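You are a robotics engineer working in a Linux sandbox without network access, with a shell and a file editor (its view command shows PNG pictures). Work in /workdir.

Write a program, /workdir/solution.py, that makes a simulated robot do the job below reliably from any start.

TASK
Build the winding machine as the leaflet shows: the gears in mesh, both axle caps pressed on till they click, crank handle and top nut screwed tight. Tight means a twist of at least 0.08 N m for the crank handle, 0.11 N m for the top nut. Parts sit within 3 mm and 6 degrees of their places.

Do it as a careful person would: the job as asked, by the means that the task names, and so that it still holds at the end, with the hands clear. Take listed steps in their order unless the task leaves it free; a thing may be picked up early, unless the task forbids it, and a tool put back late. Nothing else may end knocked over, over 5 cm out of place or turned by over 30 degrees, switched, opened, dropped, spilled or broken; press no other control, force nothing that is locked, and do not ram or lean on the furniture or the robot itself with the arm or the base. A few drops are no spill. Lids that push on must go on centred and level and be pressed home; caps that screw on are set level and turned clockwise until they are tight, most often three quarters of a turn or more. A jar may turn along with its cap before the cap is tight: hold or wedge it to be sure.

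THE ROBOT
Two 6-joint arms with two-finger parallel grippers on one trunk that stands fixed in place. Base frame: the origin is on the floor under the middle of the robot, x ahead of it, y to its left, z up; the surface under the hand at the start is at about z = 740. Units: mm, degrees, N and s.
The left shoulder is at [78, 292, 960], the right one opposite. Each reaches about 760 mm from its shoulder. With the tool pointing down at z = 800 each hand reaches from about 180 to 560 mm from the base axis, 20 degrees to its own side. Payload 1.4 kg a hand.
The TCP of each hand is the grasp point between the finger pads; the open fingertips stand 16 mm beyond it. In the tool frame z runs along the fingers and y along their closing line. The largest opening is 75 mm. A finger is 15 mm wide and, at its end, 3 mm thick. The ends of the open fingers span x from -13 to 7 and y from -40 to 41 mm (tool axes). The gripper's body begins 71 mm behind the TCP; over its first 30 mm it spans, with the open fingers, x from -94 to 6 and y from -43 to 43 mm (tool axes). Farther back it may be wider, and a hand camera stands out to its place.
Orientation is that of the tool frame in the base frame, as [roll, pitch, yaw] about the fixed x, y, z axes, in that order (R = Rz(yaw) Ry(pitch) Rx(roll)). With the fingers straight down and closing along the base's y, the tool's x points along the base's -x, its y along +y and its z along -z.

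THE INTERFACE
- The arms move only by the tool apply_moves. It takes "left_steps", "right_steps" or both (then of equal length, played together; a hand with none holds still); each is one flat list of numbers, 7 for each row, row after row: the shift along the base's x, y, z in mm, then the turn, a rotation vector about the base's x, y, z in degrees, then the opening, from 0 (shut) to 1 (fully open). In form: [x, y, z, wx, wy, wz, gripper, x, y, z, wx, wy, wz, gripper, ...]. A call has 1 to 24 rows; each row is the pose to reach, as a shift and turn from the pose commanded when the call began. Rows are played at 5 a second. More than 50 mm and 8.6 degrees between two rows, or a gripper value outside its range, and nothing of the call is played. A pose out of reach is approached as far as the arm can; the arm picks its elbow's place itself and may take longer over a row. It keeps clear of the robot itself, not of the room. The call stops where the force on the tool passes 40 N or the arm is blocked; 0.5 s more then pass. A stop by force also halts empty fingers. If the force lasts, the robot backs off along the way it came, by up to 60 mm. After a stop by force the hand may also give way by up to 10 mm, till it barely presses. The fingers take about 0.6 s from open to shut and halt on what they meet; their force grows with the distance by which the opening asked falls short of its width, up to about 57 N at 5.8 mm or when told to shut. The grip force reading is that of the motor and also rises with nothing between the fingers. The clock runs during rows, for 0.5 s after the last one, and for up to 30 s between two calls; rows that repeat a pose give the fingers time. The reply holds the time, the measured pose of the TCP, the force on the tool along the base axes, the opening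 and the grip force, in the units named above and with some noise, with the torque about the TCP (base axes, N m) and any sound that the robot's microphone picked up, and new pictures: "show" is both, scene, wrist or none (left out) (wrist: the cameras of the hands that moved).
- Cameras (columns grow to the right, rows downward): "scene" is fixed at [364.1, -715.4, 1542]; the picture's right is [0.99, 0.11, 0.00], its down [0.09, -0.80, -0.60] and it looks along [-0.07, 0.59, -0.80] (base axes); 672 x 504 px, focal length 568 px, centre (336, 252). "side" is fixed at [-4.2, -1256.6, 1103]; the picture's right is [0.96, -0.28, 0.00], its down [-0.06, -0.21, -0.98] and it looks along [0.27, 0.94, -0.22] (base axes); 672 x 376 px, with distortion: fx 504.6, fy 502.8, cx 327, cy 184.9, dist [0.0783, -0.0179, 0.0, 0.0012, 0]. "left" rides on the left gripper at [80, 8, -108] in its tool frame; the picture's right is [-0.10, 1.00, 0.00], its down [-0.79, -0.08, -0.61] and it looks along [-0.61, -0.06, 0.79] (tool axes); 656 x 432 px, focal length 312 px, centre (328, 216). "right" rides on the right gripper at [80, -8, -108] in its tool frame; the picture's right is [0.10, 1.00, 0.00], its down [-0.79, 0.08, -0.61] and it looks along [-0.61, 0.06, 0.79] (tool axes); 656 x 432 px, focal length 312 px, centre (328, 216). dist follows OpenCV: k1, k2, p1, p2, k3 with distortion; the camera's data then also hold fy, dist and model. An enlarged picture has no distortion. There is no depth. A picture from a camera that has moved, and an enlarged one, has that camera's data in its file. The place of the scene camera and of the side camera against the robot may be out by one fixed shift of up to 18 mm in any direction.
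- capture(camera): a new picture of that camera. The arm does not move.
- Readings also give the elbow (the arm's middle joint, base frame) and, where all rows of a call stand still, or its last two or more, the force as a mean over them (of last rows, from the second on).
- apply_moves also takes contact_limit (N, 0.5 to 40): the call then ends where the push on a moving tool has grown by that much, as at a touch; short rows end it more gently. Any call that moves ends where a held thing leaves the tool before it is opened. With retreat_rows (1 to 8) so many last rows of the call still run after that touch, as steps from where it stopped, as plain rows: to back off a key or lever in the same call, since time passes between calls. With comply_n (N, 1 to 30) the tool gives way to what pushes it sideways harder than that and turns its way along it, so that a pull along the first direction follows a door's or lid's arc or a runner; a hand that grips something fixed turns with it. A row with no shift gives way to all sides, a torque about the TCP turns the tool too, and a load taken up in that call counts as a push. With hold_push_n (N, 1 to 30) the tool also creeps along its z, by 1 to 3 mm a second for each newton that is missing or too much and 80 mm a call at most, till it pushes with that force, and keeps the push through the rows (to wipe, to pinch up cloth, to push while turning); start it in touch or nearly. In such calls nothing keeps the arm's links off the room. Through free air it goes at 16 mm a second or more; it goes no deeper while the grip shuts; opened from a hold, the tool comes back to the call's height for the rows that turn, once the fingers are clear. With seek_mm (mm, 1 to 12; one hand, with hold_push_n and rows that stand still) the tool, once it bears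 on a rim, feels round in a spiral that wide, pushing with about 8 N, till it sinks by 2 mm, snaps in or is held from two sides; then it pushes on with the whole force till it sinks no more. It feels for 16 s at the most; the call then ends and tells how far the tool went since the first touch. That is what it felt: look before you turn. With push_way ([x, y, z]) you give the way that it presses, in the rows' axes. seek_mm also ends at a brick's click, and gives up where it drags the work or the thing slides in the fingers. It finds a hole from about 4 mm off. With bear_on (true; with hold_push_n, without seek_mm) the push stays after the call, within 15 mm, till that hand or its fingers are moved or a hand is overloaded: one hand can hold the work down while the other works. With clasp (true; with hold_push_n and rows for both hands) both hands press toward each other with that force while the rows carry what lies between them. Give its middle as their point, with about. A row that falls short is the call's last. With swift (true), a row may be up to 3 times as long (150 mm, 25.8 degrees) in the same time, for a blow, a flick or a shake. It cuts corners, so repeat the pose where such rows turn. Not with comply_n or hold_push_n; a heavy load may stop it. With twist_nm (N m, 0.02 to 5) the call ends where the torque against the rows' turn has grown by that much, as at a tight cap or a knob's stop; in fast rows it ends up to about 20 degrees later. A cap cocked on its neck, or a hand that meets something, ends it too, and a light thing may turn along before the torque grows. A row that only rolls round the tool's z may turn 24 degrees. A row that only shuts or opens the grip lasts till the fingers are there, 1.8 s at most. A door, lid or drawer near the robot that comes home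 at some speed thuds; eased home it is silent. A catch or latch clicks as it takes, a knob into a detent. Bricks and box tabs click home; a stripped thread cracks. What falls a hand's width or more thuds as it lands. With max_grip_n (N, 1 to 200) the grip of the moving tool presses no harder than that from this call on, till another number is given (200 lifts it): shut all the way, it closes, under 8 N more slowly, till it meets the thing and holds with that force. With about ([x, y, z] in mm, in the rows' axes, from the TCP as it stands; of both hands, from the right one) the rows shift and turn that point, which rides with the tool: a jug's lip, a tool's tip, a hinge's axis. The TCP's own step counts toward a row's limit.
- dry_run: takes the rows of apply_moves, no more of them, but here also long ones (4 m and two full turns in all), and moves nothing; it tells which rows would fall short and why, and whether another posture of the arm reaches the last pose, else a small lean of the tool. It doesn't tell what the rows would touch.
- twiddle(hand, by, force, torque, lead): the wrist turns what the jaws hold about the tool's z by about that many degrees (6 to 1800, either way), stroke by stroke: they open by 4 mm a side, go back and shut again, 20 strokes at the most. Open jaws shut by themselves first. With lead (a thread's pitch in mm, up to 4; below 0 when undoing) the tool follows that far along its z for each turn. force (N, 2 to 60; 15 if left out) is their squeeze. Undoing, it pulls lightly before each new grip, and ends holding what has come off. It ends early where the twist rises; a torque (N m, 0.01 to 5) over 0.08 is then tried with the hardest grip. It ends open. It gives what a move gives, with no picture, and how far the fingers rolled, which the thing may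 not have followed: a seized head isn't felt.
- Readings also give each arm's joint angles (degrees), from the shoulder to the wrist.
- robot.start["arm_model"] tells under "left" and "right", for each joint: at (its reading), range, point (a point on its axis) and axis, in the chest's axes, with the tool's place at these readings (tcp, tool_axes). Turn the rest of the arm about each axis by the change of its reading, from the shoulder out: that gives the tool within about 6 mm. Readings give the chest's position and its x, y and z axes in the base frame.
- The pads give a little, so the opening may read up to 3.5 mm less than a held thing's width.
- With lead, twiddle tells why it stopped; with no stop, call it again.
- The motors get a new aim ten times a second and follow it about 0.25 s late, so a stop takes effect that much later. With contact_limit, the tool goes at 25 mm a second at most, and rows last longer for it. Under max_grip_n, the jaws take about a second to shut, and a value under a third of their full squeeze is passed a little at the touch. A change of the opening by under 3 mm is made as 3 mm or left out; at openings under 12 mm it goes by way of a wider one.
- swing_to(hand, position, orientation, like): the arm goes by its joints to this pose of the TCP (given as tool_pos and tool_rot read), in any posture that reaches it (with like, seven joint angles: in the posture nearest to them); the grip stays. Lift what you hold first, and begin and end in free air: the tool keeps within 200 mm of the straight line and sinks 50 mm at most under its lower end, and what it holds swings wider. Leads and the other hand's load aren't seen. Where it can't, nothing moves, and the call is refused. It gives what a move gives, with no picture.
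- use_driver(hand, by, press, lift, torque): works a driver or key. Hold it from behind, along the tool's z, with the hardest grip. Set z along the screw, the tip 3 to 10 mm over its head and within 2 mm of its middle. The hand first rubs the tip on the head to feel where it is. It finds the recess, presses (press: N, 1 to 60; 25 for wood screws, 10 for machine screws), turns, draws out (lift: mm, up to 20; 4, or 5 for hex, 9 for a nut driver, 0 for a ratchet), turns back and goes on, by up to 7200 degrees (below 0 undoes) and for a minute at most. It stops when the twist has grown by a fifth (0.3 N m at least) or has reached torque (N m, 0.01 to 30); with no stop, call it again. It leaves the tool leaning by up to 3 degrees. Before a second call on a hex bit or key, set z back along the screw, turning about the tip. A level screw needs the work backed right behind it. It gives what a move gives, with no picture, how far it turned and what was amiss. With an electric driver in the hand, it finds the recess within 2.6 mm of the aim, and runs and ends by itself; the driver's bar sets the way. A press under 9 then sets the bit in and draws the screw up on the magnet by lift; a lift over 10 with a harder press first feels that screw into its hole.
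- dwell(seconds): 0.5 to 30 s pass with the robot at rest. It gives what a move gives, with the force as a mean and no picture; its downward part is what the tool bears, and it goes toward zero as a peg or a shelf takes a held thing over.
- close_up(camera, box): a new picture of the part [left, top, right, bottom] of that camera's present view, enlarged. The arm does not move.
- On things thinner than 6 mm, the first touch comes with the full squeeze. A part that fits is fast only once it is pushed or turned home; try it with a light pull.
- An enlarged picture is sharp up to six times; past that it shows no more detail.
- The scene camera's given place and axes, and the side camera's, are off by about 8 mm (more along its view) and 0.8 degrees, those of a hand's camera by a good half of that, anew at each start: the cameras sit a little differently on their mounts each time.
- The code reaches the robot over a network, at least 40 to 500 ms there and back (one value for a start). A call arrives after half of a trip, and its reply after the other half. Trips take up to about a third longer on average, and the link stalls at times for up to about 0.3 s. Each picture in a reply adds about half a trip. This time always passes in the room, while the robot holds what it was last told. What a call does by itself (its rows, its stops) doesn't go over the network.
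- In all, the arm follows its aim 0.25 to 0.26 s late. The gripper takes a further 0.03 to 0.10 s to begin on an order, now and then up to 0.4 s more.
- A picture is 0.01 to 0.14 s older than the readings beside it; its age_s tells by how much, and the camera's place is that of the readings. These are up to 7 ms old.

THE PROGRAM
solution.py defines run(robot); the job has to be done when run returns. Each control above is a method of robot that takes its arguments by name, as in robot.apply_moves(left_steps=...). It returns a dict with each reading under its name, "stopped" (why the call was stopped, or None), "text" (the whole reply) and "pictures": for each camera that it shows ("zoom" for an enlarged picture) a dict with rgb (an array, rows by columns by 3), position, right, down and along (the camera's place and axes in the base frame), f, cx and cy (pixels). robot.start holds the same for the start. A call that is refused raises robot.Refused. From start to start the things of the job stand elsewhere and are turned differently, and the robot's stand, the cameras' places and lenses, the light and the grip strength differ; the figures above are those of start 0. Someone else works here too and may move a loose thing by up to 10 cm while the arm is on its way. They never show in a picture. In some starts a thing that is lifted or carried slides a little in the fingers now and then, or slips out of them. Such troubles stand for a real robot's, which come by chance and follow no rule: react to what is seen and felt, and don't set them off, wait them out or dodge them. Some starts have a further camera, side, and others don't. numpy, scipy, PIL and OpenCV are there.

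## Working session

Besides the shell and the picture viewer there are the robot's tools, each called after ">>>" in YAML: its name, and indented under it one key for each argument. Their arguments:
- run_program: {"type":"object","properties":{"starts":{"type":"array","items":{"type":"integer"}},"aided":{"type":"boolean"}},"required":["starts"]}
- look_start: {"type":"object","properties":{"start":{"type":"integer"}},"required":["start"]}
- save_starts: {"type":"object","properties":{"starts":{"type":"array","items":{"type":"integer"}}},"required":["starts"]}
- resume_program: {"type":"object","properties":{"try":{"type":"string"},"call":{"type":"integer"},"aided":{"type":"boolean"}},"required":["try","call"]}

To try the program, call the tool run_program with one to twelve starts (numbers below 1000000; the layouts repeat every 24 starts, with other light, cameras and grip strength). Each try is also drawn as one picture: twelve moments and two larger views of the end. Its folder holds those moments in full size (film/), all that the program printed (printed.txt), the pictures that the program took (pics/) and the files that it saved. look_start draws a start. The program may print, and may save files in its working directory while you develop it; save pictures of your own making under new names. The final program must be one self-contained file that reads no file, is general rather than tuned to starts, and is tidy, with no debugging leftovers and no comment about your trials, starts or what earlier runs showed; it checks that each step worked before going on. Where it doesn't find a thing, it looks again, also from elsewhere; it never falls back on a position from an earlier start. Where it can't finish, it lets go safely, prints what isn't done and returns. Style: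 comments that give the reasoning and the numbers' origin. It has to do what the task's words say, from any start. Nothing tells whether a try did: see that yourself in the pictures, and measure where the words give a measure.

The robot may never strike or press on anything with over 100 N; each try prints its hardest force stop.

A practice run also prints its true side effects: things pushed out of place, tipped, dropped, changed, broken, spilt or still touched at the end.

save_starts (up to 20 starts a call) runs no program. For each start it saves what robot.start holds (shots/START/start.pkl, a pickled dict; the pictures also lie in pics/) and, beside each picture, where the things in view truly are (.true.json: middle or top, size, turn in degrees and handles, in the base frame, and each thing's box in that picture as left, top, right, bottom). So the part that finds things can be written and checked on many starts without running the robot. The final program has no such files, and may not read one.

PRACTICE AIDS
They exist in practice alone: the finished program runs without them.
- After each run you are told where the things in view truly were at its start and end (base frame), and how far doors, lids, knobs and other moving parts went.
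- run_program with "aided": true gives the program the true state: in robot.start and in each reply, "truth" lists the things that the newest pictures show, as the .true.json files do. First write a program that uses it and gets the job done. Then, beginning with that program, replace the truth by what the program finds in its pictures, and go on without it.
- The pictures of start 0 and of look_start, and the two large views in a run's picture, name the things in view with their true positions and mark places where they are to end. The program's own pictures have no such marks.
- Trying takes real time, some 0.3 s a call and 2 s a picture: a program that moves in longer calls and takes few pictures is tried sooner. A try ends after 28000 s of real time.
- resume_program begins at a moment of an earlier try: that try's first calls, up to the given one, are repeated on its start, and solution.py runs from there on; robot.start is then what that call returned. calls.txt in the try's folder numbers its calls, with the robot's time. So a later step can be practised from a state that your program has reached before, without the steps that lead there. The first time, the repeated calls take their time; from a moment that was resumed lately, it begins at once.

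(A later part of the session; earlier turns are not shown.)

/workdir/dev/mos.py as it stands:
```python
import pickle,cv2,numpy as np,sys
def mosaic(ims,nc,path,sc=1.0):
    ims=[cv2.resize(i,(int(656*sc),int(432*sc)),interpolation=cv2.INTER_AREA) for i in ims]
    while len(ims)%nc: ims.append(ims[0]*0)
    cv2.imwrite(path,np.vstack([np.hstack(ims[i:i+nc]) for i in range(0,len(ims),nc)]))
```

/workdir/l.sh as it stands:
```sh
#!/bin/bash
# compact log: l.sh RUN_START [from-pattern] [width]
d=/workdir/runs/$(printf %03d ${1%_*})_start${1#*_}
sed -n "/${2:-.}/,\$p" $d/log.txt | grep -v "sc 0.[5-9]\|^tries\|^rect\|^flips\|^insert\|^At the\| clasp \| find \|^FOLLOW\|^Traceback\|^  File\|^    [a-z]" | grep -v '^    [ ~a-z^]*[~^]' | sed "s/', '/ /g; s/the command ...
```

```bash
cd /workdir; cat src/j_carry.py; cat dev/rig.py
```

```text
from i_find import *

# ---------------------------------------------------------------- getting a part into the right grasp

LEANS = (0, 10, -10, 20, -15, 30, -20, 40, 25, 35, -30, -40, 45, 50, -50)
ABOVE_ALL = TABLE + 175  # the finished machine stands 158 mm high


class Seat:
    """Where a part goes, and what the hand needs there: room at these rises over it, and at the turns in
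    window (steps of YAWS). turned(yaw) is the cost of seating the part at that yaw. A seat on a gear turns
    with that carrier."""

    def __init__(self, place, rises, turned=np.zeros_like, window=(0,), carrier=None):
        self.place, self.rises, self.turned, self.window, self.carrier = place, rises, turned, window, carrier

    def __call__(self):
        return self.place()


@functools.cache
def hand_skin(gap):
    """Points on the hand's surface: 2 mm apart near the fingertips, 10 mm farther back."""
    fine = np.mgrid[-45:9:2, -gap / 2 - 11:gap / 2 + 11:1.5, -20:17:2].reshape(3, -1).T
    coarse = np.mgrid[-100:110:10, -60:61:10, -200:-19:10].reshape(3, -1).T
    return np.vstack([P[(hand_distance(P, gap) < 0.3) & (hand_distance(P, gap) > -depth)]
                      for P, depth in ((fine, 1.2), (coarse, 10))])


def backed(T, mm):
    return T @ pose([0, 0, -mm])


def levelled(shape, T):
    """A round part's own yaw is free: it is chosen so that one of YAWS closes the fingers level."""
    return T if shape.period or angle(T[:3, 2], UP) < 3 else T @ spin(heading(T[2, :3]))


class Carry(Search):
    wary = False  # set once a step has gone wrong

    def plan(self, part, seat, where):
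        """Cost, arm, grasp and width for taking the part from this pose so that the same grasp can seat it."""
        scene, best, limit = self.scene(part), None, np.inf
        turns = seat.turned(wrap(YAWS[None] - YAWS[:, None]))
        for lean in LEANS:
            for rank, grip in enumerate(GRIPS[part.shape]):
                for arm in self.arms.values():
                    take = grasp_options(scene, arm, part.shape, where, grip, lean, (0, 15, 35))
                    put = grasp_options(scene, arm, part.shape, seat(), grip, lean, seat.rises)
                    fixed = turns + (lean / 22) ** 2 + 2 * rank
                    limit, n = cheapest(
                        fixed + take.rough[:, None] + 1.5 * put.bound(seat.window),
                        lambda n: fixed.flat[n] + take.cost(n // 36) + 1.5 * put.worst(n % 36, seat.window), limit)
                    if n is not None:
                        best = arm, inv(where) @ take.Ts[n // 36], grip[1]
        return limit, best

    def pickups(self, arm, part, where, grips, skews=(0,)):
        """Those of these (grasps, width) with which the arm can lift the part from there: cost, grasp, width.
        Fingers that close at a skew turn a lying part until it is square to them."""
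        scene, found = self.scene(part), []
        for (G, width), skew in itertools.product(grips, skews):
            Ts, gap = where @ G @ pose(PAD), opening(G[0] @ pose(R=rot([skew, 0, 0])), width)
            Ts[:, :3, :3] = rot([0, 0, skew]) @ Ts[:, :3, :3]
            Ts = scene.lifted(Ts[(Ts[:, 2, 2] < -0.3) & (askew(Ts) < 3)] @ pose(-PAD), gap)
            options = Options(scene, arm, Ts, gap, (0, 15, 35), 2 * askew(Ts) + 8 * (1 + Ts[:, 2, 2]) + (skew / 15) ** 2)
            found += [(options.cost(i), inv(where) @ Ts[i], width) for i in np.argsort(options.rough)[:40]]
        return sorted((f for f in found if np.isfinite(f[0])), key=lambda f: f[0])

    def any_grasp(self, part):
        """The easiest way to pick the part up in order to put it elsewhere: arm, grasp and width."""
        shape, tilt, found = part.shape, angle(part.pose[:3, 2], UP), []
        for arm in self.arms.values():
            pickups = functools.partial(self.pickups, arm, part, part.pose)
            if tilt < 45:
                ways = pickups([(G[fits], grip[1]) for grip in GRIPS[shape] for lean in LEANS
                                for G, fits in [grasps(shape, grip, lean)] if fits.any()])
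            else:
                ways = pickups(side_grips(shape), (0, 20, -20, 35, -35) if tilt < 135 else (0,))
                ways += pickups([lengthwise(shape)] * (shape in (HANDLE, CORE, CAP, NUT)))
            found += [(cost, arm, G, width) for cost, G, width in ways]
        return min(found, key=lambda f: f[0], default=(0,))[1:]

    def relay(self, part, seat, where):
        """Cost, arm, grasp and width for taking the part so that the other hand can take it over and seat it."""
        best, limit = None, np.inf
        for arm in self.arms.values():
            ways, tried = self.pickups(arm, part, where, side_grips(part.shape)), []
            offers = ways and list(self.receptions(self.other(arm), part, seat))
            for cost, G, width in ways:
                # Grasps that differ only by a turn about a round part's axis pass it on alike.
                kind = G[2].round(1).tolist() + [round(heading(G[:3, 1])) % 180] * bool(part.shape.period)
                if offers and cost < limit and kind not in tried:
                    tried.append(kind)
                    cost += self.meeting(arm, inv(G), width - 2.5, offers)[0]
                    if cost < limit:
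                        limit, best = cost, (arm, G, width)
        return limit, best

    def receptions(self, arm, part, seat):
        """The grasps with which this arm could seat the part, with their costs and widths."""
        scene, turns = self.scene(part), seat.turned(wrap(YAWS[None] - YAWS[:, None]))
        for rank, grip in enumerate(GRIPS[part.shape]):
            for lean in LEANS[:10]:
                put = grasp_options(scene, arm, part.shape, seat(), grip, lean, seat.rises)
                costs = (turns + [put.worst(j, seat.window) for j in range(36)]).min(1) + (lean / 22) ** 2 + 2 * rank
                for G, fits, cost in zip(*grasps(part.shape, grip, lean), costs):
                    if fits and np.isfinite(cost):
                        yield cost, G, grip[1]

    def midair(self, arm):
        """Tool poses of all kinds in the free space between the two arms."""
        Ts = np.tile(np.eye(4), (20000, 1, 1))
        Ts[:, :3, :3] = Rotation.random(len(Ts), random_state=0).as_matrix()
        Ts[:, :3, 3] = np.random.default_rng(0).uniform([300, -120, ABOVE_ALL + 10], [460, 120, ABOVE_ALL + 130], (len(Ts), 3))
        return Ts[(leeway(arm.solve(Ts)) > 12) & (Ts[:, 1, 2] * SIDE[arm.hand] < 0.1)]

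    def meeting(self, giver, local, gap, offers):
        """Cost, the giver's pose, and the other hand's grasp and width for passing on a part held like this."""
        taker, scene = self.other(giver), self.scene()
        skin, ranked = apply(inv(local), hand_skin(round(gap) + 2)), []
        for cost, G, width in offers:
            P = apply(inv(G), skin)
            room = min(hand_distance(P, width).min(), hand_distance(P + [0, 0, 15], width + OPEN).min())
            if room > 0.5:
                ranked.append((cost + (max(6 - room, 0) / 1.2) ** 2, G, width))
        Ts, best, limit = self.midair(giver), None, np.inf
        gives = Options(scene, giver, Ts, 75, (-30,))
        for cost, G, width in sorted(ranked, key=lambda r: r[0])[:24]:
            near, far = (Options(scene, taker, backed(Ts @ local @ G, mm), 75, (-30,)) for mm in (0, 100))

            def total(i):
                # Of the skeletons, the forearms and wrists must keep apart; the hands were tested above.
                a, b = (skeleton(arm.hand, arm.solve(T)) for arm, T in ((giver, Ts[i]), (taker, near.Ts[i])))
                room = min(np.linalg.norm(p[:8, None] - q, axis=2).min() for p, q in ((a, b), (b, a)))
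                return cost + gives.cost(i) + near.cost(i) + far.cost(i) if room > 125 else np.inf

            limit, i = cheapest(cost + gives.rough + near.rough + far.rough, total, limit)
            if i is not None:
                best = Ts[i], G, width
        return limit, best

    def hand_over(self, giver, T, G, width):
        part, taker = giver.held, self.other(giver)
        self.go(giver, T)
        self.see(giver, part, SLID)
        taker.grip(width + OPEN + 6)
        self.go(taker, backed(part.pose @ G, 100))
        for mm in (40, 16, 0, 0):
            if mm or np.linalg.norm(gap6(part.pose @ G, taker.pose, PAD)[:3]) > 1.2:
                taker.line(backed(part.pose @ G, mm), 5 + mm / 3, PAD)
                self.see(taker, part, SLID)
        self.clasp(taker, part, width)
        giver.grip(giver.gap + OPEN + 6)
        giver.held = None
        giver.line(backed(giver.pose, 25), 8, free=False)
        taker.line(backed(taker.pose, 70), 20)
        self.see(taker, part, SLID)
        self.park(giver)

    def resting(self, arm):
        """Tool poses that put the held part on a free, level spot toward the middle, the best first;
        upright if it can stand and the grasp allows."""
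        part, scene = arm.held, self.scene()
        spots = np.mgrid[-160:121:20, -440:441:20, 0:1].reshape(3, -1).T + self.base.pose[:3, 3]
        ring = np.array([rot([0, 0, a])[:, 0] for a in range(0, 360, 30)])
        ground = scene.ground(spots[:, None] + ring * (part.shape.radius + 8))
        spots[:, 2] = ground[:, 0]
        room = np.linalg.norm(spots[:, None, :2] - scene.points[::4, :2], axis=2).min(1) - part.shape.radius
        reach = np.hypot(spots[:, 0] - 60, np.abs(spots[:, 1]) + 300)
        costs = (np.maximum(reach - 420, 0) / 50) ** 2 + (np.maximum(60 - room, 0) / 15) ** 2
        costs += (np.maximum(330 - spots[:, 0], 0) / 30) ** 2
        costs[(np.ptp(ground, axis=1) > 0) | (ground[:, 0] > TABLE + 10) | (room < 15)] = np.inf
        chosen, axis, level = [], part.local[:3, 2], tool([0, 0, 0])[:3, :3]
        for i in np.argsort(costs)[:300]:
            if len(chosen) < 16 and np.linalg.norm(spots[chosen] - spots[i], axis=1).min(initial=99) > 45:
                chosen.append(i)
        across = unit(UP - axis * axis[2])
        # A handle that is held by its top is put on its tip, at a slant, and topples from there.
        downs = [-axis] * (part.shape is not HANDLE) + [across] * (part.shape in HOLDS)
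        for down in downs + [axis] * (part.shape is not HANDLE) + [unit(across - axis * k) for k in (0.6, 1, 2)]:
            R = tip_onto(level @ down, -UP) @ level
            P = apply(pose(R=R) @ part.local, part.shape.corners)
            rest = pose(-np.r_[P.mean(0)[:2], P[:, 2].min()], R)
            Ts = np.array([pose(spots[i]) @ spin(yaw) @ rest for i in chosen for yaw in YAWS[::3]])
            options = Options(scene, arm, Ts, min(arm.gap + OPEN, 75), (0, 40), np.repeat(costs[chosen], 12))
            found = sorted((options.cost(i), i) for i in np.argsort(options.rough)[:40])
            if np.isfinite(found[0][0]):
                return [Ts[i] for cost, i in found if np.isfinite(cost)]
        raise Trouble(f"there is no free spot for the {part.name}")

    def set_down(self, arm, seat):
        """Puts the held part down where it will be easiest to take it on to its seat."""
        part, costs, spots = arm.held, [], self.resting(arm)
        for T in spots[:24]:
            where = levelled(part.shape, T @ part.local)
            upright = angle(where[:3, 2], UP) < 45
            costs.append((self.plan if upright else self.relay)(part, seat, where)[0])
            if min(costs) < 10 + len(costs):
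                break
        T = spots[np.argmin(costs)]
        print('spots', np.round(costs, 1), T[:3, 3])
        self.go(arm, raised(T, 40))
        self.see(arm, part, SLID)
        T = min(self.resting(arm), key=lambda S: np.linalg.norm(gap6(S, T)))
        self.go(arm, raised(T, 25))
        arm.line(arm.dipped(T, -5, PAD), about=PAD)
        arm.dip(gap6(arm.pose, T, PAD)[2] + 1.5, PAD)
        self.let_go(arm, None)
        arm.rise(60)

    def obtain(self, part, seat):
        """Gets the part into a grasp that can seat it. One that lies or stands on its head is passed from
        hand to hand; one that no single grasp serves is first moved to an easier spot."""
        for _ in range(6):
            if part.parent is None:
                self.find(part)
                part.local = levelled(part.shape, part.local)
            direct = self.plan(part, seat, part.pose)[1]
            relay = not direct and angle(part.pose[:3, 2], UP) > 45 and self.relay(part, seat, part.pose)[1]
            plan = direct or relay or self.any_grasp(part)
            if not plan:
                raise Trouble(f"no hand can take the {part.name}")
            arm = plan[0]
            if not self.take(arm, part, *plan[1:]):
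                continue
            if direct:
                return arm
            meeting = relay and self.meeting(arm, part.local, arm.gap, self.receptions(self.other(arm), part, seat))[1]
            if meeting:
                self.hand_over(arm, *meeting)
                return self.other(arm)
            self.set_down(arm, seat)
        raise Trouble(f"no grasp suits the {part.name}")

    def bring(self, arm, seat, height):
        """Takes the held part to this height over its seat, checking from above that the base is still there."""
        for _ in range(3):
            Ts = np.array([seat() @ spin(yaw) @ inv(arm.held.local) for yaw in YAWS])
            T = Options(self.scene(), arm, Ts, arm.gap + OPEN, seat.rises).best(seat.window, seat.turned(wrap(YAWS)))[1]
            if T is None:
                break
            heights = [z for z in np.arange(height, ABOVE_ALL - seat()[2, 3], 10) if leeway(arm.solve(raised(T, z))) > 8]
            self.go(arm, raised(T, max(heights, default=height)))
            self.see(arm, arm.held, SLID)
            # A camera that leans far sees little of the base, and mistakes distance for a sideways shift.
            if seat.carrier or self.wary or angle(T[:3, 2], -UP) > 28:
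                self.watch(arm, apply(seat(), [0, 0, height - 20]), seat.carrier or self.base)
            eye = self.other(arm) if self.other(arm).watching else arm
            if self.look(eye, self.base, SHOVED):
                if heights:
                    self.go(arm, raised(self.fitted(arm, seat(), 0, T), height))
                return T
            self.find_slab(self.other(arm), self.base, *self.base.pose[:2, 3])
            self.park(self.other(arm))
        raise Trouble(f"the {arm.held.name} can't be brought to its place in this grasp")
"""practice harness: truth seeding, logging, checkpoints"""
import sys,glob,importlib;sys.path.insert(0,'/workdir/src')
top=importlib.import_module(sorted(glob.glob('/workdir/src/?_*.py'))[-1].split('/')[-1][:-3])
globals().update({k:v for k,v in vars(top).items() if not k.startswith('__')})
import pickle,time,io,traceback,g_sight,b_shape
np.set_printoptions(precision=2,suppress=True,linewidth=190)
NAMES={'machine base':'base','gear board':'right board','machine parts board':'left board','axle cap':'first cap','axle cap2':'second cap'}
def truth(r):
    d={}
    for t in r.get('truth',[]):
        n=t['name'];n=n+'2' if NAMES.get(n,n) in d else n;d[NAMES.get(n,n)]=t
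    return d
class Bot:
    def __init__(s,robot,n=0): s.r=robot;s.n=n;s.start=robot.start;s.Refused=robot.Refused;s.last=robot.start;s.truth=truth(robot.start)
    def __getattr__(s,k):
        def f(**a):
            r=getattr(s.r,k)(**a);s.n+=1
            if 'time_s' in r: s.last=r
            s.truth.update(truth(r))
            for l in r['text'].splitlines():
                if 'sound' in l or 'heard' in l or 'short' in l or 'reach' in l or 'clear' in l: print('   ##',s.n,l[:150])
            if r.get('stopped'): print('   ## stop',s.n,r['stopped'][:150])
            return r
        return f
def draw(pic,items,others=()):
    im=pic.rgb[:,:,::-1].copy()
    for i,(sh,T) in enumerate(items):
        P,V=visible_edges(sh,T,pic,[x for j,x in enumerate(items) if j!=i and not isinstance(sh,Fingers)]+list(others),spacing=6)
        for u in pic.pixels(P): cv2.circle(im,tuple(np.rint(u*16).astype(int)),9,[(255,255,0),(255,0,255),(0,255,255),(255,128,0)][i%4],-1,cv2.LINE_AA,4)
    return im
LOG=[];VERB=[1]
_match=Sight.match;_measure=Sight.measure
def match(s,arm,pic,t,*a,**k):
    r=_match(s,arm,pic,t,*a,**k);s._m.append(r);return r
def measure(s,arm,pic,t,*a,**k):
    s._m=[];T0=t.seen_from(arm.camera)[0];c=time.process_time();ok=_measure(s,arm,pic,t,*a,**k);c=time.process_time()-c
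    T=t.seen_from(arm.camera)[0];d=gap6(T,T0,t.shape.mid);n=s.robot.n
    if VERB[0]: print(f'   {n} {arm.hand[0]} {t.name[-8:]:8s} f{pic.f:.0f} sc',*[f'{m[0]:.2f}' for m in s._m],'d',np.round(d,1),f'{c:.1f}s' if ok else 'FAILED')
    cv2.imwrite(f'd{n:04d}{t.name[-4:].strip()}.jpg',draw(pic,[(t.shape,T)],s.hiders(arm,t)),[1,85])
    LOG.append(dict(n=n,name=t.name,hand=arm.hand,jpg=cv2.imencode('.jpg',pic.rgb,[1,97])[1],f=pic.f,c=pic.centre,T=T,T0=T0,cam=arm.camera.pose,gap=arm.gap,tool=inv(arm.camera.local),q=arm.q,way=arm.way,held=t.parent is arm,W=t.pose,score=max(m[0] for m in s._m),ok=ok,
       all={o.name:o.pose for o in s.things.values() if o.known}))
    s._m=[];return ok
Sight.match=match;Sight.measure=measure;Sight._m=[]
def seed(w,n,t):
    sh=KIT[n];c=np.array(t['centre']);R=rot([0,0,t['yaw']])
    if 'board' in n: c[2]=740+sh.mid[2]
    if n=="base": c[2]=740.6+sh.mid[2]
    w.things[n].put(pose(c-R@sh.mid,R),spread((1,1,.4),(1,1,1) if t['tilt']==0 else (12,12,3)) if sh not in SLABS else spread((1,1,.2),(.05,.05,.6)))
SHAPES={k:v for k,v in vars(top).items() if isinstance(v,Shape)}
class P(pickle.Pickler):
    def persistent_id(s,o):
        if isinstance(o,Bot): return 'robot'
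        if isinstance(o,Shape): return next((k for k,v in SHAPES.items() if v is o),None)
def mark(w,name=''):
    P(open(f'cp{w.robot.n}.pkl','wb')).dump({k:v for k,v in w.__dict__.items() if k!='steps'});print(f'== checkpoint {w.robot.n} {name} t={w.robot.last["time_s"]:.0f} real={time.time()-T00:.0f} cpu={time.process_time():.0f}')
def restore(cls,robot,run,n,start='*'):
    bot=Bot(robot,n)
    class U(pickle.Unpickler):
        def persistent_load(s,k): return bot if k=='robot' else SHAPES[k]
    d=U(open(glob.glob(f'/workdir/runs/{run:03d}_start{start}/cp{n}.pkl')[0],'rb')).load()
    return revive(cls,d)
def revive(cls,d):
    for a in d["arms"].values(): a.__dict__.setdefault("clicked",False)
    w=cls.__new__(cls);w.__dict__.update(d);o=Steps.__init__;Steps.__init__=lambda s,r:None
    try: cls.__init__(w,None)
    finally: Steps.__init__=o
    w.__dict__.update(d);return w
def whole(w,first=0,last=10):
    for st in w.steps[first:last]:
        print('=====',st[0]);w.build(*st)
        try: rel(w,st[0])
        except KeyError: pass
        mark(w)
def rel(w,n):
    T=w.robot.truth;b=T['base'];t=T[n] if 'cap' not in n else min([T['first cap'],T['second cap']],key=lambda c:np.linalg.norm(w.things[n].mid-c['centre']));p=rot([0,0,-b['yaw']])@(np.array(t['centre'])-b['centre'])
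    print(f'   TRUE {n}: in base',p[:2],'foot',t['foot_top_z'][0]-761,'top',t['foot_top_z'][1]-761,'yaw',wrap(t['yaw']-b['yaw']),'tilt',t['tilt'],'base',b['centre'][:2],b['yaw'],b['tilt'])
def trace(cls,*names):
    for n in names:
        def mk(f,n):
            def g(s,*a,**k):
                r=f(s,*a,**k);print(f' {s.robot.n} {n}',*[x.name if isinstance(x,Thing) else x.hand if isinstance(x,Arm) else f'{x:.1f}' for x in a if isinstance(x,(Thing,Arm,float,int))],'->',f'{r:.2f}' if isinstance(r,(float,bool,np.bool_)) else r if isinstance(r,np.ndarray) and r.ndim==1 else '');return r
            return g
        setattr(cls,n,mk(getattr(cls,n),n))
T00=time.time()
def done(): pickle.dump(LOG,open('log.pkl','wb'))
def guarded(f):
    def run(robot):
        out=sys.stdout;sys.stdout=open('log.txt','w',buffering=1)
        try: f(robot)
        except BaseException as e:
            traceback.print_exc(file=sys.stdout);print('EXC',repr(e)[:200],[f'{x.name}:{x.lineno}' for x in traceback.extract_tb(e.__traceback__)[-5:]],file=out)
        finally: sys.stdout.flush();sys.stdout=out;done()
    return run

def layout(robot):
    from tr import things
    c=truth(robot.start)['base']['centre']
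    return min(range(20),key=lambda s:np.linalg.norm(np.subtract(things(s)['machine base']['centre'],c)))
def compare(w):
    tr=w.robot.truth;out=[]
    for n,t in w.things.items():
        if not t.known: out.append(f'{n} MISSING');continue
        c=min([tr[k] for k in tr if k==n or ('cap' in k and 'cap' in n)],key=lambda c:np.linalg.norm(t.mid-c['centre']),default=None)
        if c is None: continue
        d=t.mid-c['centre'];out.append(f"{n[-7:]} {d[0]:.0f},{d[1]:.0f},{d[2]:.0f} t{angle(t.pose[:3,2],UP):.0f}/{c['tilt']}"+(f" y{wrap(heading(t.pose[:,0])-c['yaw'],360 if t.shape is LARGE else t.shape.period):.0f}" if t.shape.period else ''))
    l=tr.get('machine leaflet')
    print('CMP',' | '.join(out),'| leaflet',w.leaflet[:2,3]-l['centre'][:2] if l and w.leaflet is not None else None)
_ov=Overview.__init__
def ov(s,pic,*a):
    _ov(s,pic,*a);im=pic.rgb[...,::-1]//2
    for k,c in dict(wood=(0,70,127),red=(0,0,127),brass=(0,127,127),green=(0,80,0),white=(127,0,127)).items(): im[s.masks[k]&s.clear]+=np.uint8(c)
    cv2.imwrite(f'd{BOT[0].n:04d}over.jpg',im)
Overview.__init__=ov
BOT=[None];_bi=Bot.__init__
def bi(s,*a): _bi(s,*a);BOT[0]=s
Bot.__init__=bi

_follow=Arm.follow
def follow(s,path,*a,**k):
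    q=s.q
    try: _follow(s,path,*a,**k)
    except Stopped as e: print('FOLLOW',s.robot.n,e,'from',q,'to',path[-1],'at',s.q,s.reply[s.hand+'_joint angles'],s.pose[:3,3],s.reply[s.hand+'_force']);raise
Arm.follow=follow

_ti=Trouble.__init__
def ti(s,*a):
    _ti(s,*a);print('TROUBLE',BOT[0] and BOT[0].n,*a,[f'{x.name}:{x.lineno}' for x in traceback.extract_stack()[:-1] if 'src' in x.filename][-6:])
Trouble.__init__=ti
```

```bash
cd /workdir; ./l.sh 42_5 "crank handle" 150 | tail -70
```

```text
stroke left 160 0.00011459665254114654
wind 500 -0.016 0.8 0.0 0.04 [355.0, 109.0]
wind 520 -0.004 1.8 0.0 0.07 [355.0, 109.0]
wind 540 -0.012 1.3 0.0 0.11 [355.0, 109.0]
wind 560 0.008 2.2 0.0 0.09 [355.0, 109.0]
wind 580 0.000 1.3 0.0 0.08 [355.0, 109.0]
wind 600 0.002 1.4 0.0 0.05 [355.0, 109.0]
wind 620 -0.004 1.6 0.0 0.1 [355.0, 109.0]
wind 640 0.010 2.0 0.0 0.07 [355.0, 109.0]
wind 660 0.011 1.1 0.0 0.09 [355.0, 109.0]
wind 680 -0.013 1.3 0.0 0.09 [355.0, 109.0]
wind 700 0.007 1.9 0.0 0.08 [355.0, 109.0]
wind 720 0.000 0.8 0.0 0.08 [355.0, 109.0]
wind 740 0.010 2.6 0.0 0.06 [355.0, 109.0]
wind 760 0.005 2.3 0.0 0.05 [355.0, 109.0]
wind 780 0.004 2.6 0.0 0.09 [355.0, 109.0]
wind 800 -0.004 2.5 0.0 0.06 [355.0, 109.0]
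wind 820 0.011 1.6 0.0 0.1 [355.0, 109.0]
wind 840 -0.011 1.0 0.0 0.07 [355.0, 109.0]
wind 860 0.006 2.5 0.0 0.1 [355.0, 109.0]
wind 880 -0.012 1.9 0.0 0.08 [355.0, 109.0]
wind 900 0.013 3.5 0.0 0.09 [355.0, 109.0]
wind 920 -0.002 2.2 0.0 0.07 [355.0, 109.0]
wind 940 0.009 2.6 0.0 0.09 [355.0, 109.0]
wind 960 0.009 1.9 0.0 0.07 [355.0, 109.0]
stroke left 160 0.00011459665254114654
wind 980 -0.004 0.9 0.0 0.02 [355.0, 109.0]
wind 1000 -0.002 1.5 0.0 0.08 [355.0, 109.0]
wind 1020 -0.002 1.8 0.0 0.08 [355.0, 109.0]
wind 1040 -0.009 0.7 0.0 0.06 [355.0, 109.0]
wind 1060 -0.004 1.2 0.0 0.11 [355.0, 109.0]
wind 1080 -0.007 0.8 0.0 0.08 [355.0, 109.0]
wind 1100 -0.001 0.7 0.0 0.1 [355.0, 109.0]
wind 1120 -0.002 0.8 0.0 0.08 [355.0, 109.0]
wind 1140 0.011 1.2 0.0 0.08 [355.0, 109.0]
wind 1160 -0.013 1.0 0.0 0.08 [355.0, 109.0]
wind 1180 0.008 2.3 0.0 0.07 [355.0, 109.0]
wind 1200 -0.006 2.1 0.0 0.04 [355.0, 109.0]
wind 1220 0.019 3.2 0.0 0.06 [355.0, 109.0]
wind 1240 0.011 2.5 0.0 0.09 [355.0, 109.0]
wind 1260 0.017 3.2 0.0 0.13 [355.0, 109.0]
wind 1280 0.010 3.5 0.0 0.05 [355.0, 109.0]
stroke left 160 0.00011459665254114654
wind 1300 -0.006 1.4 0.0 0.09 [355.0, 109.0]
wind 1320 -0.002 2.6 0.0 0.09 [355.0, 109.0]
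wind 1340 -0.011 2.2 0.0 0.05 [355.0, 109.0]
wind 1360 0.001 2.7 0.0 0.11 [355.0, 109.0]
wind 1380 -0.006 1.5 0.0 0.05 [355.0, 109.0]
wind 1400 0.016 2.0 0.0 0.12 [355.0, 109.0]
wind 1420 -0.001 2.7 0.0 0.13 [355.0, 109.0]
wind 1440 0.035 8.7 0.0 0.15 [355.0, 109.0]
stroke left 160 0.00011459665254114654
   938 l k handle f1453 sc 0.23 0.75 d [-1.7 -2.2 -1.5  0.4  0.1  0.1] 0.4s
wind 1460 0.014 5.2 0.0 0.15 [355.0, 109.0]
wind 1480 0.020 7.2 0.0 0.19 [355.0, 109.0]
wind 1500 0.040 12.7 0.0 0.28 [355.0, 109.0]
   948 l base     f678 sc 0.01 0.75 d [ 3.1 -1.2 -1.1  0.   0.3 -0.3] 1.4s
wind 1520 0.081 20.2 3.9 0.42 [355.0, 110.0]
   950 l base     f657 sc 0.04 0.78 d [ 2.2  0.2  0.1 -0.   0.5 -0.6] 1.4s
wind 1530 0.099 21.6 6.8 0.37 [356.0, 112.0]
TROUBLE 952 the left arm fell 26 mm short ['build:95 tighten_handle:317 wind:292 turn:284 follow:164']
   965 l k handle f1597 sc 0.12 d [0. 0. 0. 0. 0. 0.] FAILED
TROUBLE 965 the crank handle is not where it was ['build:89 recover:65 height:241 __init__:15']
TROUBLE 1078 the crank handle is not to be seen ['build:93 obtain:218 find:310']
TROUBLE 1201 the crank handle is not to be seen ['build:93 obtain:218 find:310']
TROUBLE 1325 the crank handle is not to be seen ['build:93 obtain:218 find:310']
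TROUBLE 1447 the crank handle is not to be seen ['build:93 obtain:218 find:310']
TROUBLE 1567 the crank handle is not to be seen ['build:93 obtain:218 find:310']
TROUBLE 1567 the crank handle could not be fitted ['build:101']
a_math.Trouble: the crank handle could not be fitted
```

```bash
cd /workdir; ./l.sh 42_8 "===== crank handle" 170 | grep -v "^wind [0-9]* -\?0.0[01]" | tail -45; echo ------; ./l.sh 42_10 "===== crank handle" 170 | grep -v "^wind [0-9]* -\?0.0[01]" | tail -45
```

```text
 787 bring right 40.0 -> 
   790 l base     f1035 sc 0.25 d [0. 0. 0. 0. 0. 0.] FAILED
   795 l base     f1073 sc 0.28 d [0. 0. 0. 0. 0. 0.] FAILED
   806 l base     f1135 sc 0.24 d [0. 0. 0. 0. 0. 0.] FAILED
rose 0.7533127234219137
 819 leave right 35.0 -> 4.47
stroke right 160 0.00011459665254114654
wind 20 0.020 0.5 0.0 0.1 [394.0, -118.0]
stroke right 160 0.00011459665254114654
wind 500 0.024 1.8 0.0 0.04 [394.0, -118.0]
wind 520 0.020 1.9 0.0 0.11 [394.0, -118.0]
wind 660 0.021 2.0 0.0 0.07 [394.0, -118.0]
wind 680 0.023 2.1 0.0 0.1 [394.0, -118.0]
stroke right 160 0.00011459347208369784
wind 1180 0.020 2.3 0.0 0.1 [394.0, -119.0]
wind 1340 0.023 2.8 0.0 0.1 [394.0, -119.0]
wind 1440 0.030 8.0 0.0 0.19 [394.0, -119.0]
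stroke right 160 0.00011459347208369784
wind 1460 0.058 9.8 0.1 0.21 [394.0, -119.0]
wind 1470 0.060 10.6 0.2 0.2 [394.0, -119.0]
wind 1480 0.070 15.2 0.3 0.32 [394.0, -119.0]
wind 1490 0.085 18.9 0.3 0.36 [394.0, -119.0]
wind 1500 0.093 19.7 0.4 0.29 [394.0, -119.0]
wind 1510 0.093 19.5 0.5 0.2 [394.0, -119.0]
wind 1520 0.092 17.6 0.5 0.21 [395.0, -119.0]
wind 1530 0.093 18.9 0.5 0.28 [395.0, -119.0]
wind 1540 0.086 19.8 0.6 0.35 [395.0, -119.0]
   992 r base     f503 sc 0.07 0.88 d [-0.4  2.9  2.1 -0.  -0.3  0.5] 1.3s
wind 1550 0.090 19.4 4.3 0.31 [395.0, -120.0]
wind 1560 0.089 17.7 4.3 0.22 [395.0, -120.0]
wind 1570 0.088 14.4 4.4 0.17 [395.0, -120.0]
wind 1580 0.091 15.6 4.4 0.29 [395.0, -120.0]
   ## stop 999 stopped in row 4 (right hand): the held thing left the tool; 
TROUBLE 1000 the right arm was stopped in row 4 (right hand): the held thing left the tool ['tighten_handle:317 wind:292 turn:284 follow:160 send:125 heed:131']
   1014 r k handle f1779 sc 0.08 d [0. 0. 0. 0. 0. 0.] FAILED
TROUBLE 1014 the crank handle is not where it was ['build:89 recover:65 height:241 __init__:15']
TROUBLE 1123 the crank handle is not to be seen ['build:93 obtain:218 find:310']
TROUBLE 1241 the crank handle is not to be seen ['build:93 obtain:218 find:310']
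TROUBLE 1362 the crank handle is not to be seen ['build:93 obtain:218 find:310']
TROUBLE 1482 the crank handle is not to be seen ['build:93 obtain:218 find:310']
TROUBLE 1539 there is no clear way for the left arm ['find:305 overview:151 <genexpr>:151 view:56 go:28 find_way:168']
   1554 r k handle f1596 sc 0.36 0.38 d [0. 0. 0. 0. 0. 0.] FAILED
TROUBLE 1554 the crank handle is not where it was ['build:93 obtain:226 take:91 see:72 __init__:15']
TROUBLE 1554 the crank handle could not be fitted ['build:101']
a_math.Trouble: the crank handle could not be fitted
------
===== crank handle
 1047 take right crank handle 17.8 -> 1.00
 1065 hand_over right 20.6 -> 
 1071 bring left 40.0 -> 
   1075 l base     f670 sc 0.24 d [0. 0. 0. 0. 0. 0.] FAILED
   1075 l rge gear f670 sc 0.23 d [0. 0. 0. 0. 0. 0.] FAILED
   1079 l base     f638 sc 0.26 d [0. 0. 0. 0. 0. 0.] FAILED
   1079 l rge gear f638 sc 0.24 d [0. 0. 0. 0. 0. 0.] FAILED
   1091 l base     f624 sc 0.24 d [0. 0. 0. 0. 0. 0.] FAILED
   1091 l rge gear f624 sc 0.23 d [0. 0. 0. 0. 0. 0.] FAILED
rose 6.292328345601277
   1099 l base     f667 sc 0.28 d [0. 0. 0. 0. 0. 0.] FAILED
   1099 l rge gear f667 sc 0.21 d [0. 0. 0. 0. 0. 0.] FAILED
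   1103 l base     f645 sc 0.27 d [0. 0. 0. 0. 0. 0.] FAILED
   1103 l rge gear f645 sc 0.21 d [0. 0. 0. 0. 0. 0.] FAILED
   1112 l base     f622 sc 0.24 d [0. 0. 0. 0. 0. 0.] FAILED
   1112 l rge gear f622 sc 0.24 d [0. 0. 0. 0. 0. 0.] FAILED
rose 5.073068918541367
   1120 l base     f644 sc 0.26 d [0. 0. 0. 0. 0. 0.] FAILED
   1120 l rge gear f644 sc 0.24 d [0. 0. 0. 0. 0. 0.] FAILED
   1124 l base     f631 sc 0.32 d [0. 0. 0. 0. 0. 0.] FAILED
   1124 l rge gear f631 sc 0.25 d [0. 0. 0. 0. 0. 0.] FAILED
   1136 l base     f617 sc 0.31 d [0. 0. 0. 0. 0. 0.] FAILED
   1136 l rge gear f617 sc 0.25 d [0. 0. 0. 0. 0. 0.] FAILED
rose 4.418444235218885
   1144 l base     f660 sc 0.31 d [0. 0. 0. 0. 0. 0.] FAILED
   1144 l rge gear f660 sc 0.22 d [0. 0. 0. 0. 0. 0.] FAILED
   1148 l base     f640 sc 0.24 d [0. 0. 0. 0. 0. 0.] FAILED
   1148 l rge gear f640 sc 0.23 d [0. 0. 0. 0. 0. 0.] FAILED
   1159 l base     f621 sc 0.33 d [0. 0. 0. 0. 0. 0.] FAILED
   1159 l rge gear f621 sc 0.24 d [0. 0. 0. 0. 0. 0.] FAILED
rose 3.2637422682009856
   1165 l base     f629 sc 0.38 d [0. 0. 0. 0. 0. 0.] FAILED
   ## 1167 heard: thud
   1169 r k handle f1548 sc 0.13 d [0. 0. 0. 0. 0. 0.] FAILED
TROUBLE 1169 the crank handle is not where it was ['build:93 put_handle:231 start_thread:206 leave:227 height:241 __init__:15']
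   1183 r k handle f1591 sc 0.18 d [0. 0. 0. 0. 0. 0.] FAILED
TROUBLE 1183 the crank handle is not where it was ['build:89 recover:65 height:241 __init__:15']
TROUBLE 1297 the crank handle is not to be seen ['build:93 obtain:218 find:310']
TROUBLE 1420 the crank handle is not to be seen ['build:93 obtain:218 find:310']
TROUBLE 1542 the crank handle is not to be seen ['build:93 obtain:218 find:310']
TROUBLE 1665 the crank handle is not to be seen ['build:93 obtain:218 find:310']
TROUBLE 1789 the crank handle is not to be seen ['build:93 obtain:218 find:310']
TROUBLE 1789 the crank handle could not be fitted ['build:101']
a_math.Trouble: the crank handle could not be fitted
```

```bash
cd /workdir; sed -n "/===== crank handle/,\$p" runs/042_start10/log.txt | sed -n 1,75p | cut -c1-130; cat m.py
```

```text
===== crank handle
   1028 r base     f393 sc 0.83 d [-0.5  0.7 -0.2 -0.1 -0.2  0.2] 0.3s
   1029 r rge gear f857 sc 0.76 d [-0.2  0.2  0.1  0.   0.   0. ] 0.7s
insert [0.09 0.09 0.34]
   1031 r k handle f1674 sc 0.75 d [ 0.2 -2.4  0.1  0.2  0.2  0. ] 0.2s
 1031 find crank handle -> 
   1034 r k handle f1259 sc 0.66 0.68 d [-1.5 -3.   0.2  0.3 -0.1  0.1] 0.5s
   1037 r k handle f1414 sc 0.67 0.68 d [ 0.2 -0.6  0.1  0.1  0.   0.1] 0.4s
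   1039 r k handle f1676 sc 0.75 0.76 d [ 0.2 -0.4 -0.1  0.   0.   0. ] 0.5s
 1044 clasp right crank handle 17.8 -> 
   1047 r k handle f1610 sc 0.80 0.81 d [-0.4 -0.5  0.1 -0.2  0.6 -0. ] 0.4s
 1047 take right crank handle 17.8 -> 1.00
   1049 r k handle f1720 sc 0.81 0.81 d [-0.  -0.1  0.2  0.  -0.2  0. ] 0.3s
   1053 l k handle f1192 sc 0.84 0.87 d [ 2.8  1.5 -2.5  0.3  0.9 -0.1] 0.4s
   1055 l k handle f1106 sc 0.87 0.89 d [-0.2  0.5 -1.   0.   0.1 -0. ] 0.2s
   1057 l k handle f1006 sc 0.89 0.90 d [ 0.2 -0.  -0.5  0.1  0.1 -0.1] 0.3s
   1059 l k handle f1023 sc 0.88 0.89 d [-0.2  0.1 -0.1  0.   0.  -0. ] 0.2s
 1060 clasp left crank handle 20.6 -> 
   1064 l k handle f985 sc 0.84 0.84 d [ 0.8  0.2 -0.5  0.5  0.8  1.4] 0.3s
 1065 hand_over right 20.6 -> 
   1067 l k handle f1017 sc 0.83 0.83 d [ 0.   0.  -0.1 -0.   0.  -0. ] 0.2s
   1069 r base     f574 sc 0.75 d [-0.1 -1.5 -1.   0.1 -0.2  0.2] 0.3s
 1071 bring left 40.0 -> 
   1073 l k handle f1018 sc 0.85 0.85 d [-0. -0. -0.  0. -0. -0.] 0.2s
   1074 r base     f914 sc 0.72 d [ 0.  -0.   0.   0.  -0.1  0. ] 0.2s
   1074 r rge gear f914 sc 0.75 d [-0.5  0.4  0.1  0.3  0.1 -0. ] 0.2s
   1074 r k handle f914 sc 0.60 d [-0.7 -0.3 -0.5  0.1  0.  -0.1] 0.1s
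   1075 l base     f670 sc 0.24 d [0. 0. 0. 0. 0. 0.] FAILED
   1075 l rge gear f670 sc 0.23 d [0. 0. 0. 0. 0. 0.] FAILED
   1077 l k handle f1019 sc 0.85 0.85 d [-0. -0. -0.  0. -0. -0.] 0.3s
   1078 r base     f974 sc 0.72 d [ 0. -0.  0.  0. -0. -0.] 0.2s
   1078 r rge gear f974 sc 0.75 d [-0.   0.1 -0.1  0.2 -0.1 -0.2] 0.1s
   1078 r k handle f974 sc 0.65 d [-0.2  0.2 -0.3  0.  -0.  -0.1] 0.1s
   1079 l base     f638 sc 0.26 d [0. 0. 0. 0. 0. 0.] FAILED
   1079 l rge gear f638 sc 0.24 d [0. 0. 0. 0. 0. 0.] FAILED
   1089 l k handle f1008 sc 0.85 0.85 d [-0.  -0.  -0.   0.2 -0.  -0.2] 0.3s
   1090 r base     f981 sc 0.70 d [ 0.1 -0.  -0.   0.  -0.1 -0. ] 0.2s
   1090 r rge gear f981 sc 0.75 d [-0.1  0.1  0.1  0.7 -0.1 -1. ] 0.3s
   1090 r k handle f981 sc 0.82 d [-0.3 -1.3 -0.1 -0.  -0.  -0.3] 0.1s
   1091 l base     f624 sc 0.24 d [0. 0. 0. 0. 0. 0.] FAILED
   1091 l rge gear f624 sc 0.23 d [0. 0. 0. 0. 0. 0.] FAILED
rose 6.292328345601277
   1097 l k handle f1017 sc 0.84 0.84 d [-0.   0.  -0.   0.  -0.1 -0. ] 0.2s
   1098 r base     f918 sc 0.73 d [ 0. -0. -0.  0. -0. -0.] 0.2s
   1098 r rge gear f918 sc 0.74 d [-0.1 -0.1 -0.3 -0.6  0.2  0.9] 0.1s
   1098 r k handle f918 sc 0.63 d [-0.4 -0.8 -0.4  0.   0.  -0.1] 0.1s
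   1099 l base     f667 sc 0.28 d [0. 0. 0. 0. 0. 0.] FAILED
   1099 l rge gear f667 sc 0.21 d [0. 0. 0. 0. 0. 0.] FAILED
   1101 l k handle f1020 sc 0.86 0.86 d [-0.   0.  -0.   0.1 -0.   0. ] 0.2s
   1102 r base     f959 sc 0.77 d [ 0. -0.  0. -0.  0. -0.] 0.2s
   1102 r rge gear f959 sc 0.73 d [-0.1 -0.  -0.1 -0.2  0.1  0.3] 0.1s
   1102 r k handle f959 sc 0.70 d [ 0.  -0.1 -0.2  0.   0.  -0.1] 0.1s
   1103 l base     f645 sc 0.27 d [0. 0. 0. 0. 0. 0.] FAILED
   1103 l rge gear f645 sc 0.21 d [0. 0. 0. 0. 0. 0.] FAILED
   1110 l k handle f1009 sc 0.84 0.84 d [-0.  -0.  -0.   0.3 -0.  -0.1] 0.2s
   1111 r base     f986 sc 0.81 d [-0. -0. -0. -0.  0. -0.] 0.2s
   1111 r rge gear f986 sc 0.77 d [ 0.2  0.2  0.4  0.7 -0.  -1.1] 0.2s
   1111 r k handle f986 sc 0.82 d [-0.1 -0.5 -0.3  0.  -0.  -0.3] 0.1s
   1112 l base     f622 sc 0.24 d [0. 0. 0. 0. 0. 0.] FAILED
   1112 l rge gear f622 sc 0.24 d [0. 0. 0. 0. 0. 0.] FAILED
rose 5.073068918541367
   1118 l k handle f1018 sc 0.86 0.86 d [-0.  0. -0.  0. -0. -0.] 0.2s
   1119 r base     f938 sc 0.78 d [ 0. -0.  0.  0. -0. -0.] 0.2s
   1119 r rge gear f938 sc 0.74 d [-0.1 -0.1 -0.3 -0.6 -0.   0.9] 0.1s
   1119 r k handle f938 sc 0.87 d [-0.1 -1.5 -0.3  0.   0.  -0.1] 0.1s
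   1120 l base     f644 sc 0.26 d [0. 0. 0. 0. 0. 0.] FAILED
   1120 l rge gear f644 sc 0.24 d [0. 0. 0. 0. 0. 0.] FAILED
   1122 l k handle f1020 sc 0.84 0.84 d [-0.   0.  -0.   0.1 -0.   0. ] 0.2s
   1123 r base     f974 sc 0.81 d [ 0. -0.  0. -0.  0. -0.] 0.2s
   1123 r rge gear f974 sc 0.74 d [-0.1 -0.  -0.1 -0.2  0.   0.2] 0.1s
   1123 r k handle f974 sc 0.83 d [-0.1 -0.  -0.1 -0.   0.  -0.1] 0.1s
   1124 l base     f631 sc 0.32 d [0. 0. 0. 0. 0. 0.] FAILED
   1124 l rge gear f631 sc 0.25 d [0. 0. 0. 0. 0. 0.] FAILED
   1134 l k handle f1009 sc 0.84 0.84 d [-0.   0.  -0.   0.2 -0.  -0.1] 0.2s
   1135 r base     f986 sc 0.81 d [-0. -0. -0. -0.  0. -0.] 0.2s
import sys,glob,cv2,numpy as np;sys.path.insert(0,'/workdir/dev')
from mos import mosaic
r,s=sys.argv[1].split('_')
d=f'/workdir/runs/{int(r):03d}_start{s}'
fs=[f for n in sys.argv[2:] for f in sorted(glob.glob(f'{d}/d{int(n):04d}*.jpg'))[-1:]]
ims=[cv2.imread(f) for f in fs];g=min(2.2,110/np.mean([i.mean() for i in ims]))
mosaic([np.clip(i*max(g,1),0,255).astype('uint8') for i in ims],min(3,len(fs)) if len(fs)!=4 else 2,'/workdir/v/m.jpg',.75 if len(fs)>4 else .9)
```

```bash
cd /workdir; python3 m.py 42_10 1075 1078 1090 1091 1123 1135
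```

```text
(no output)
```

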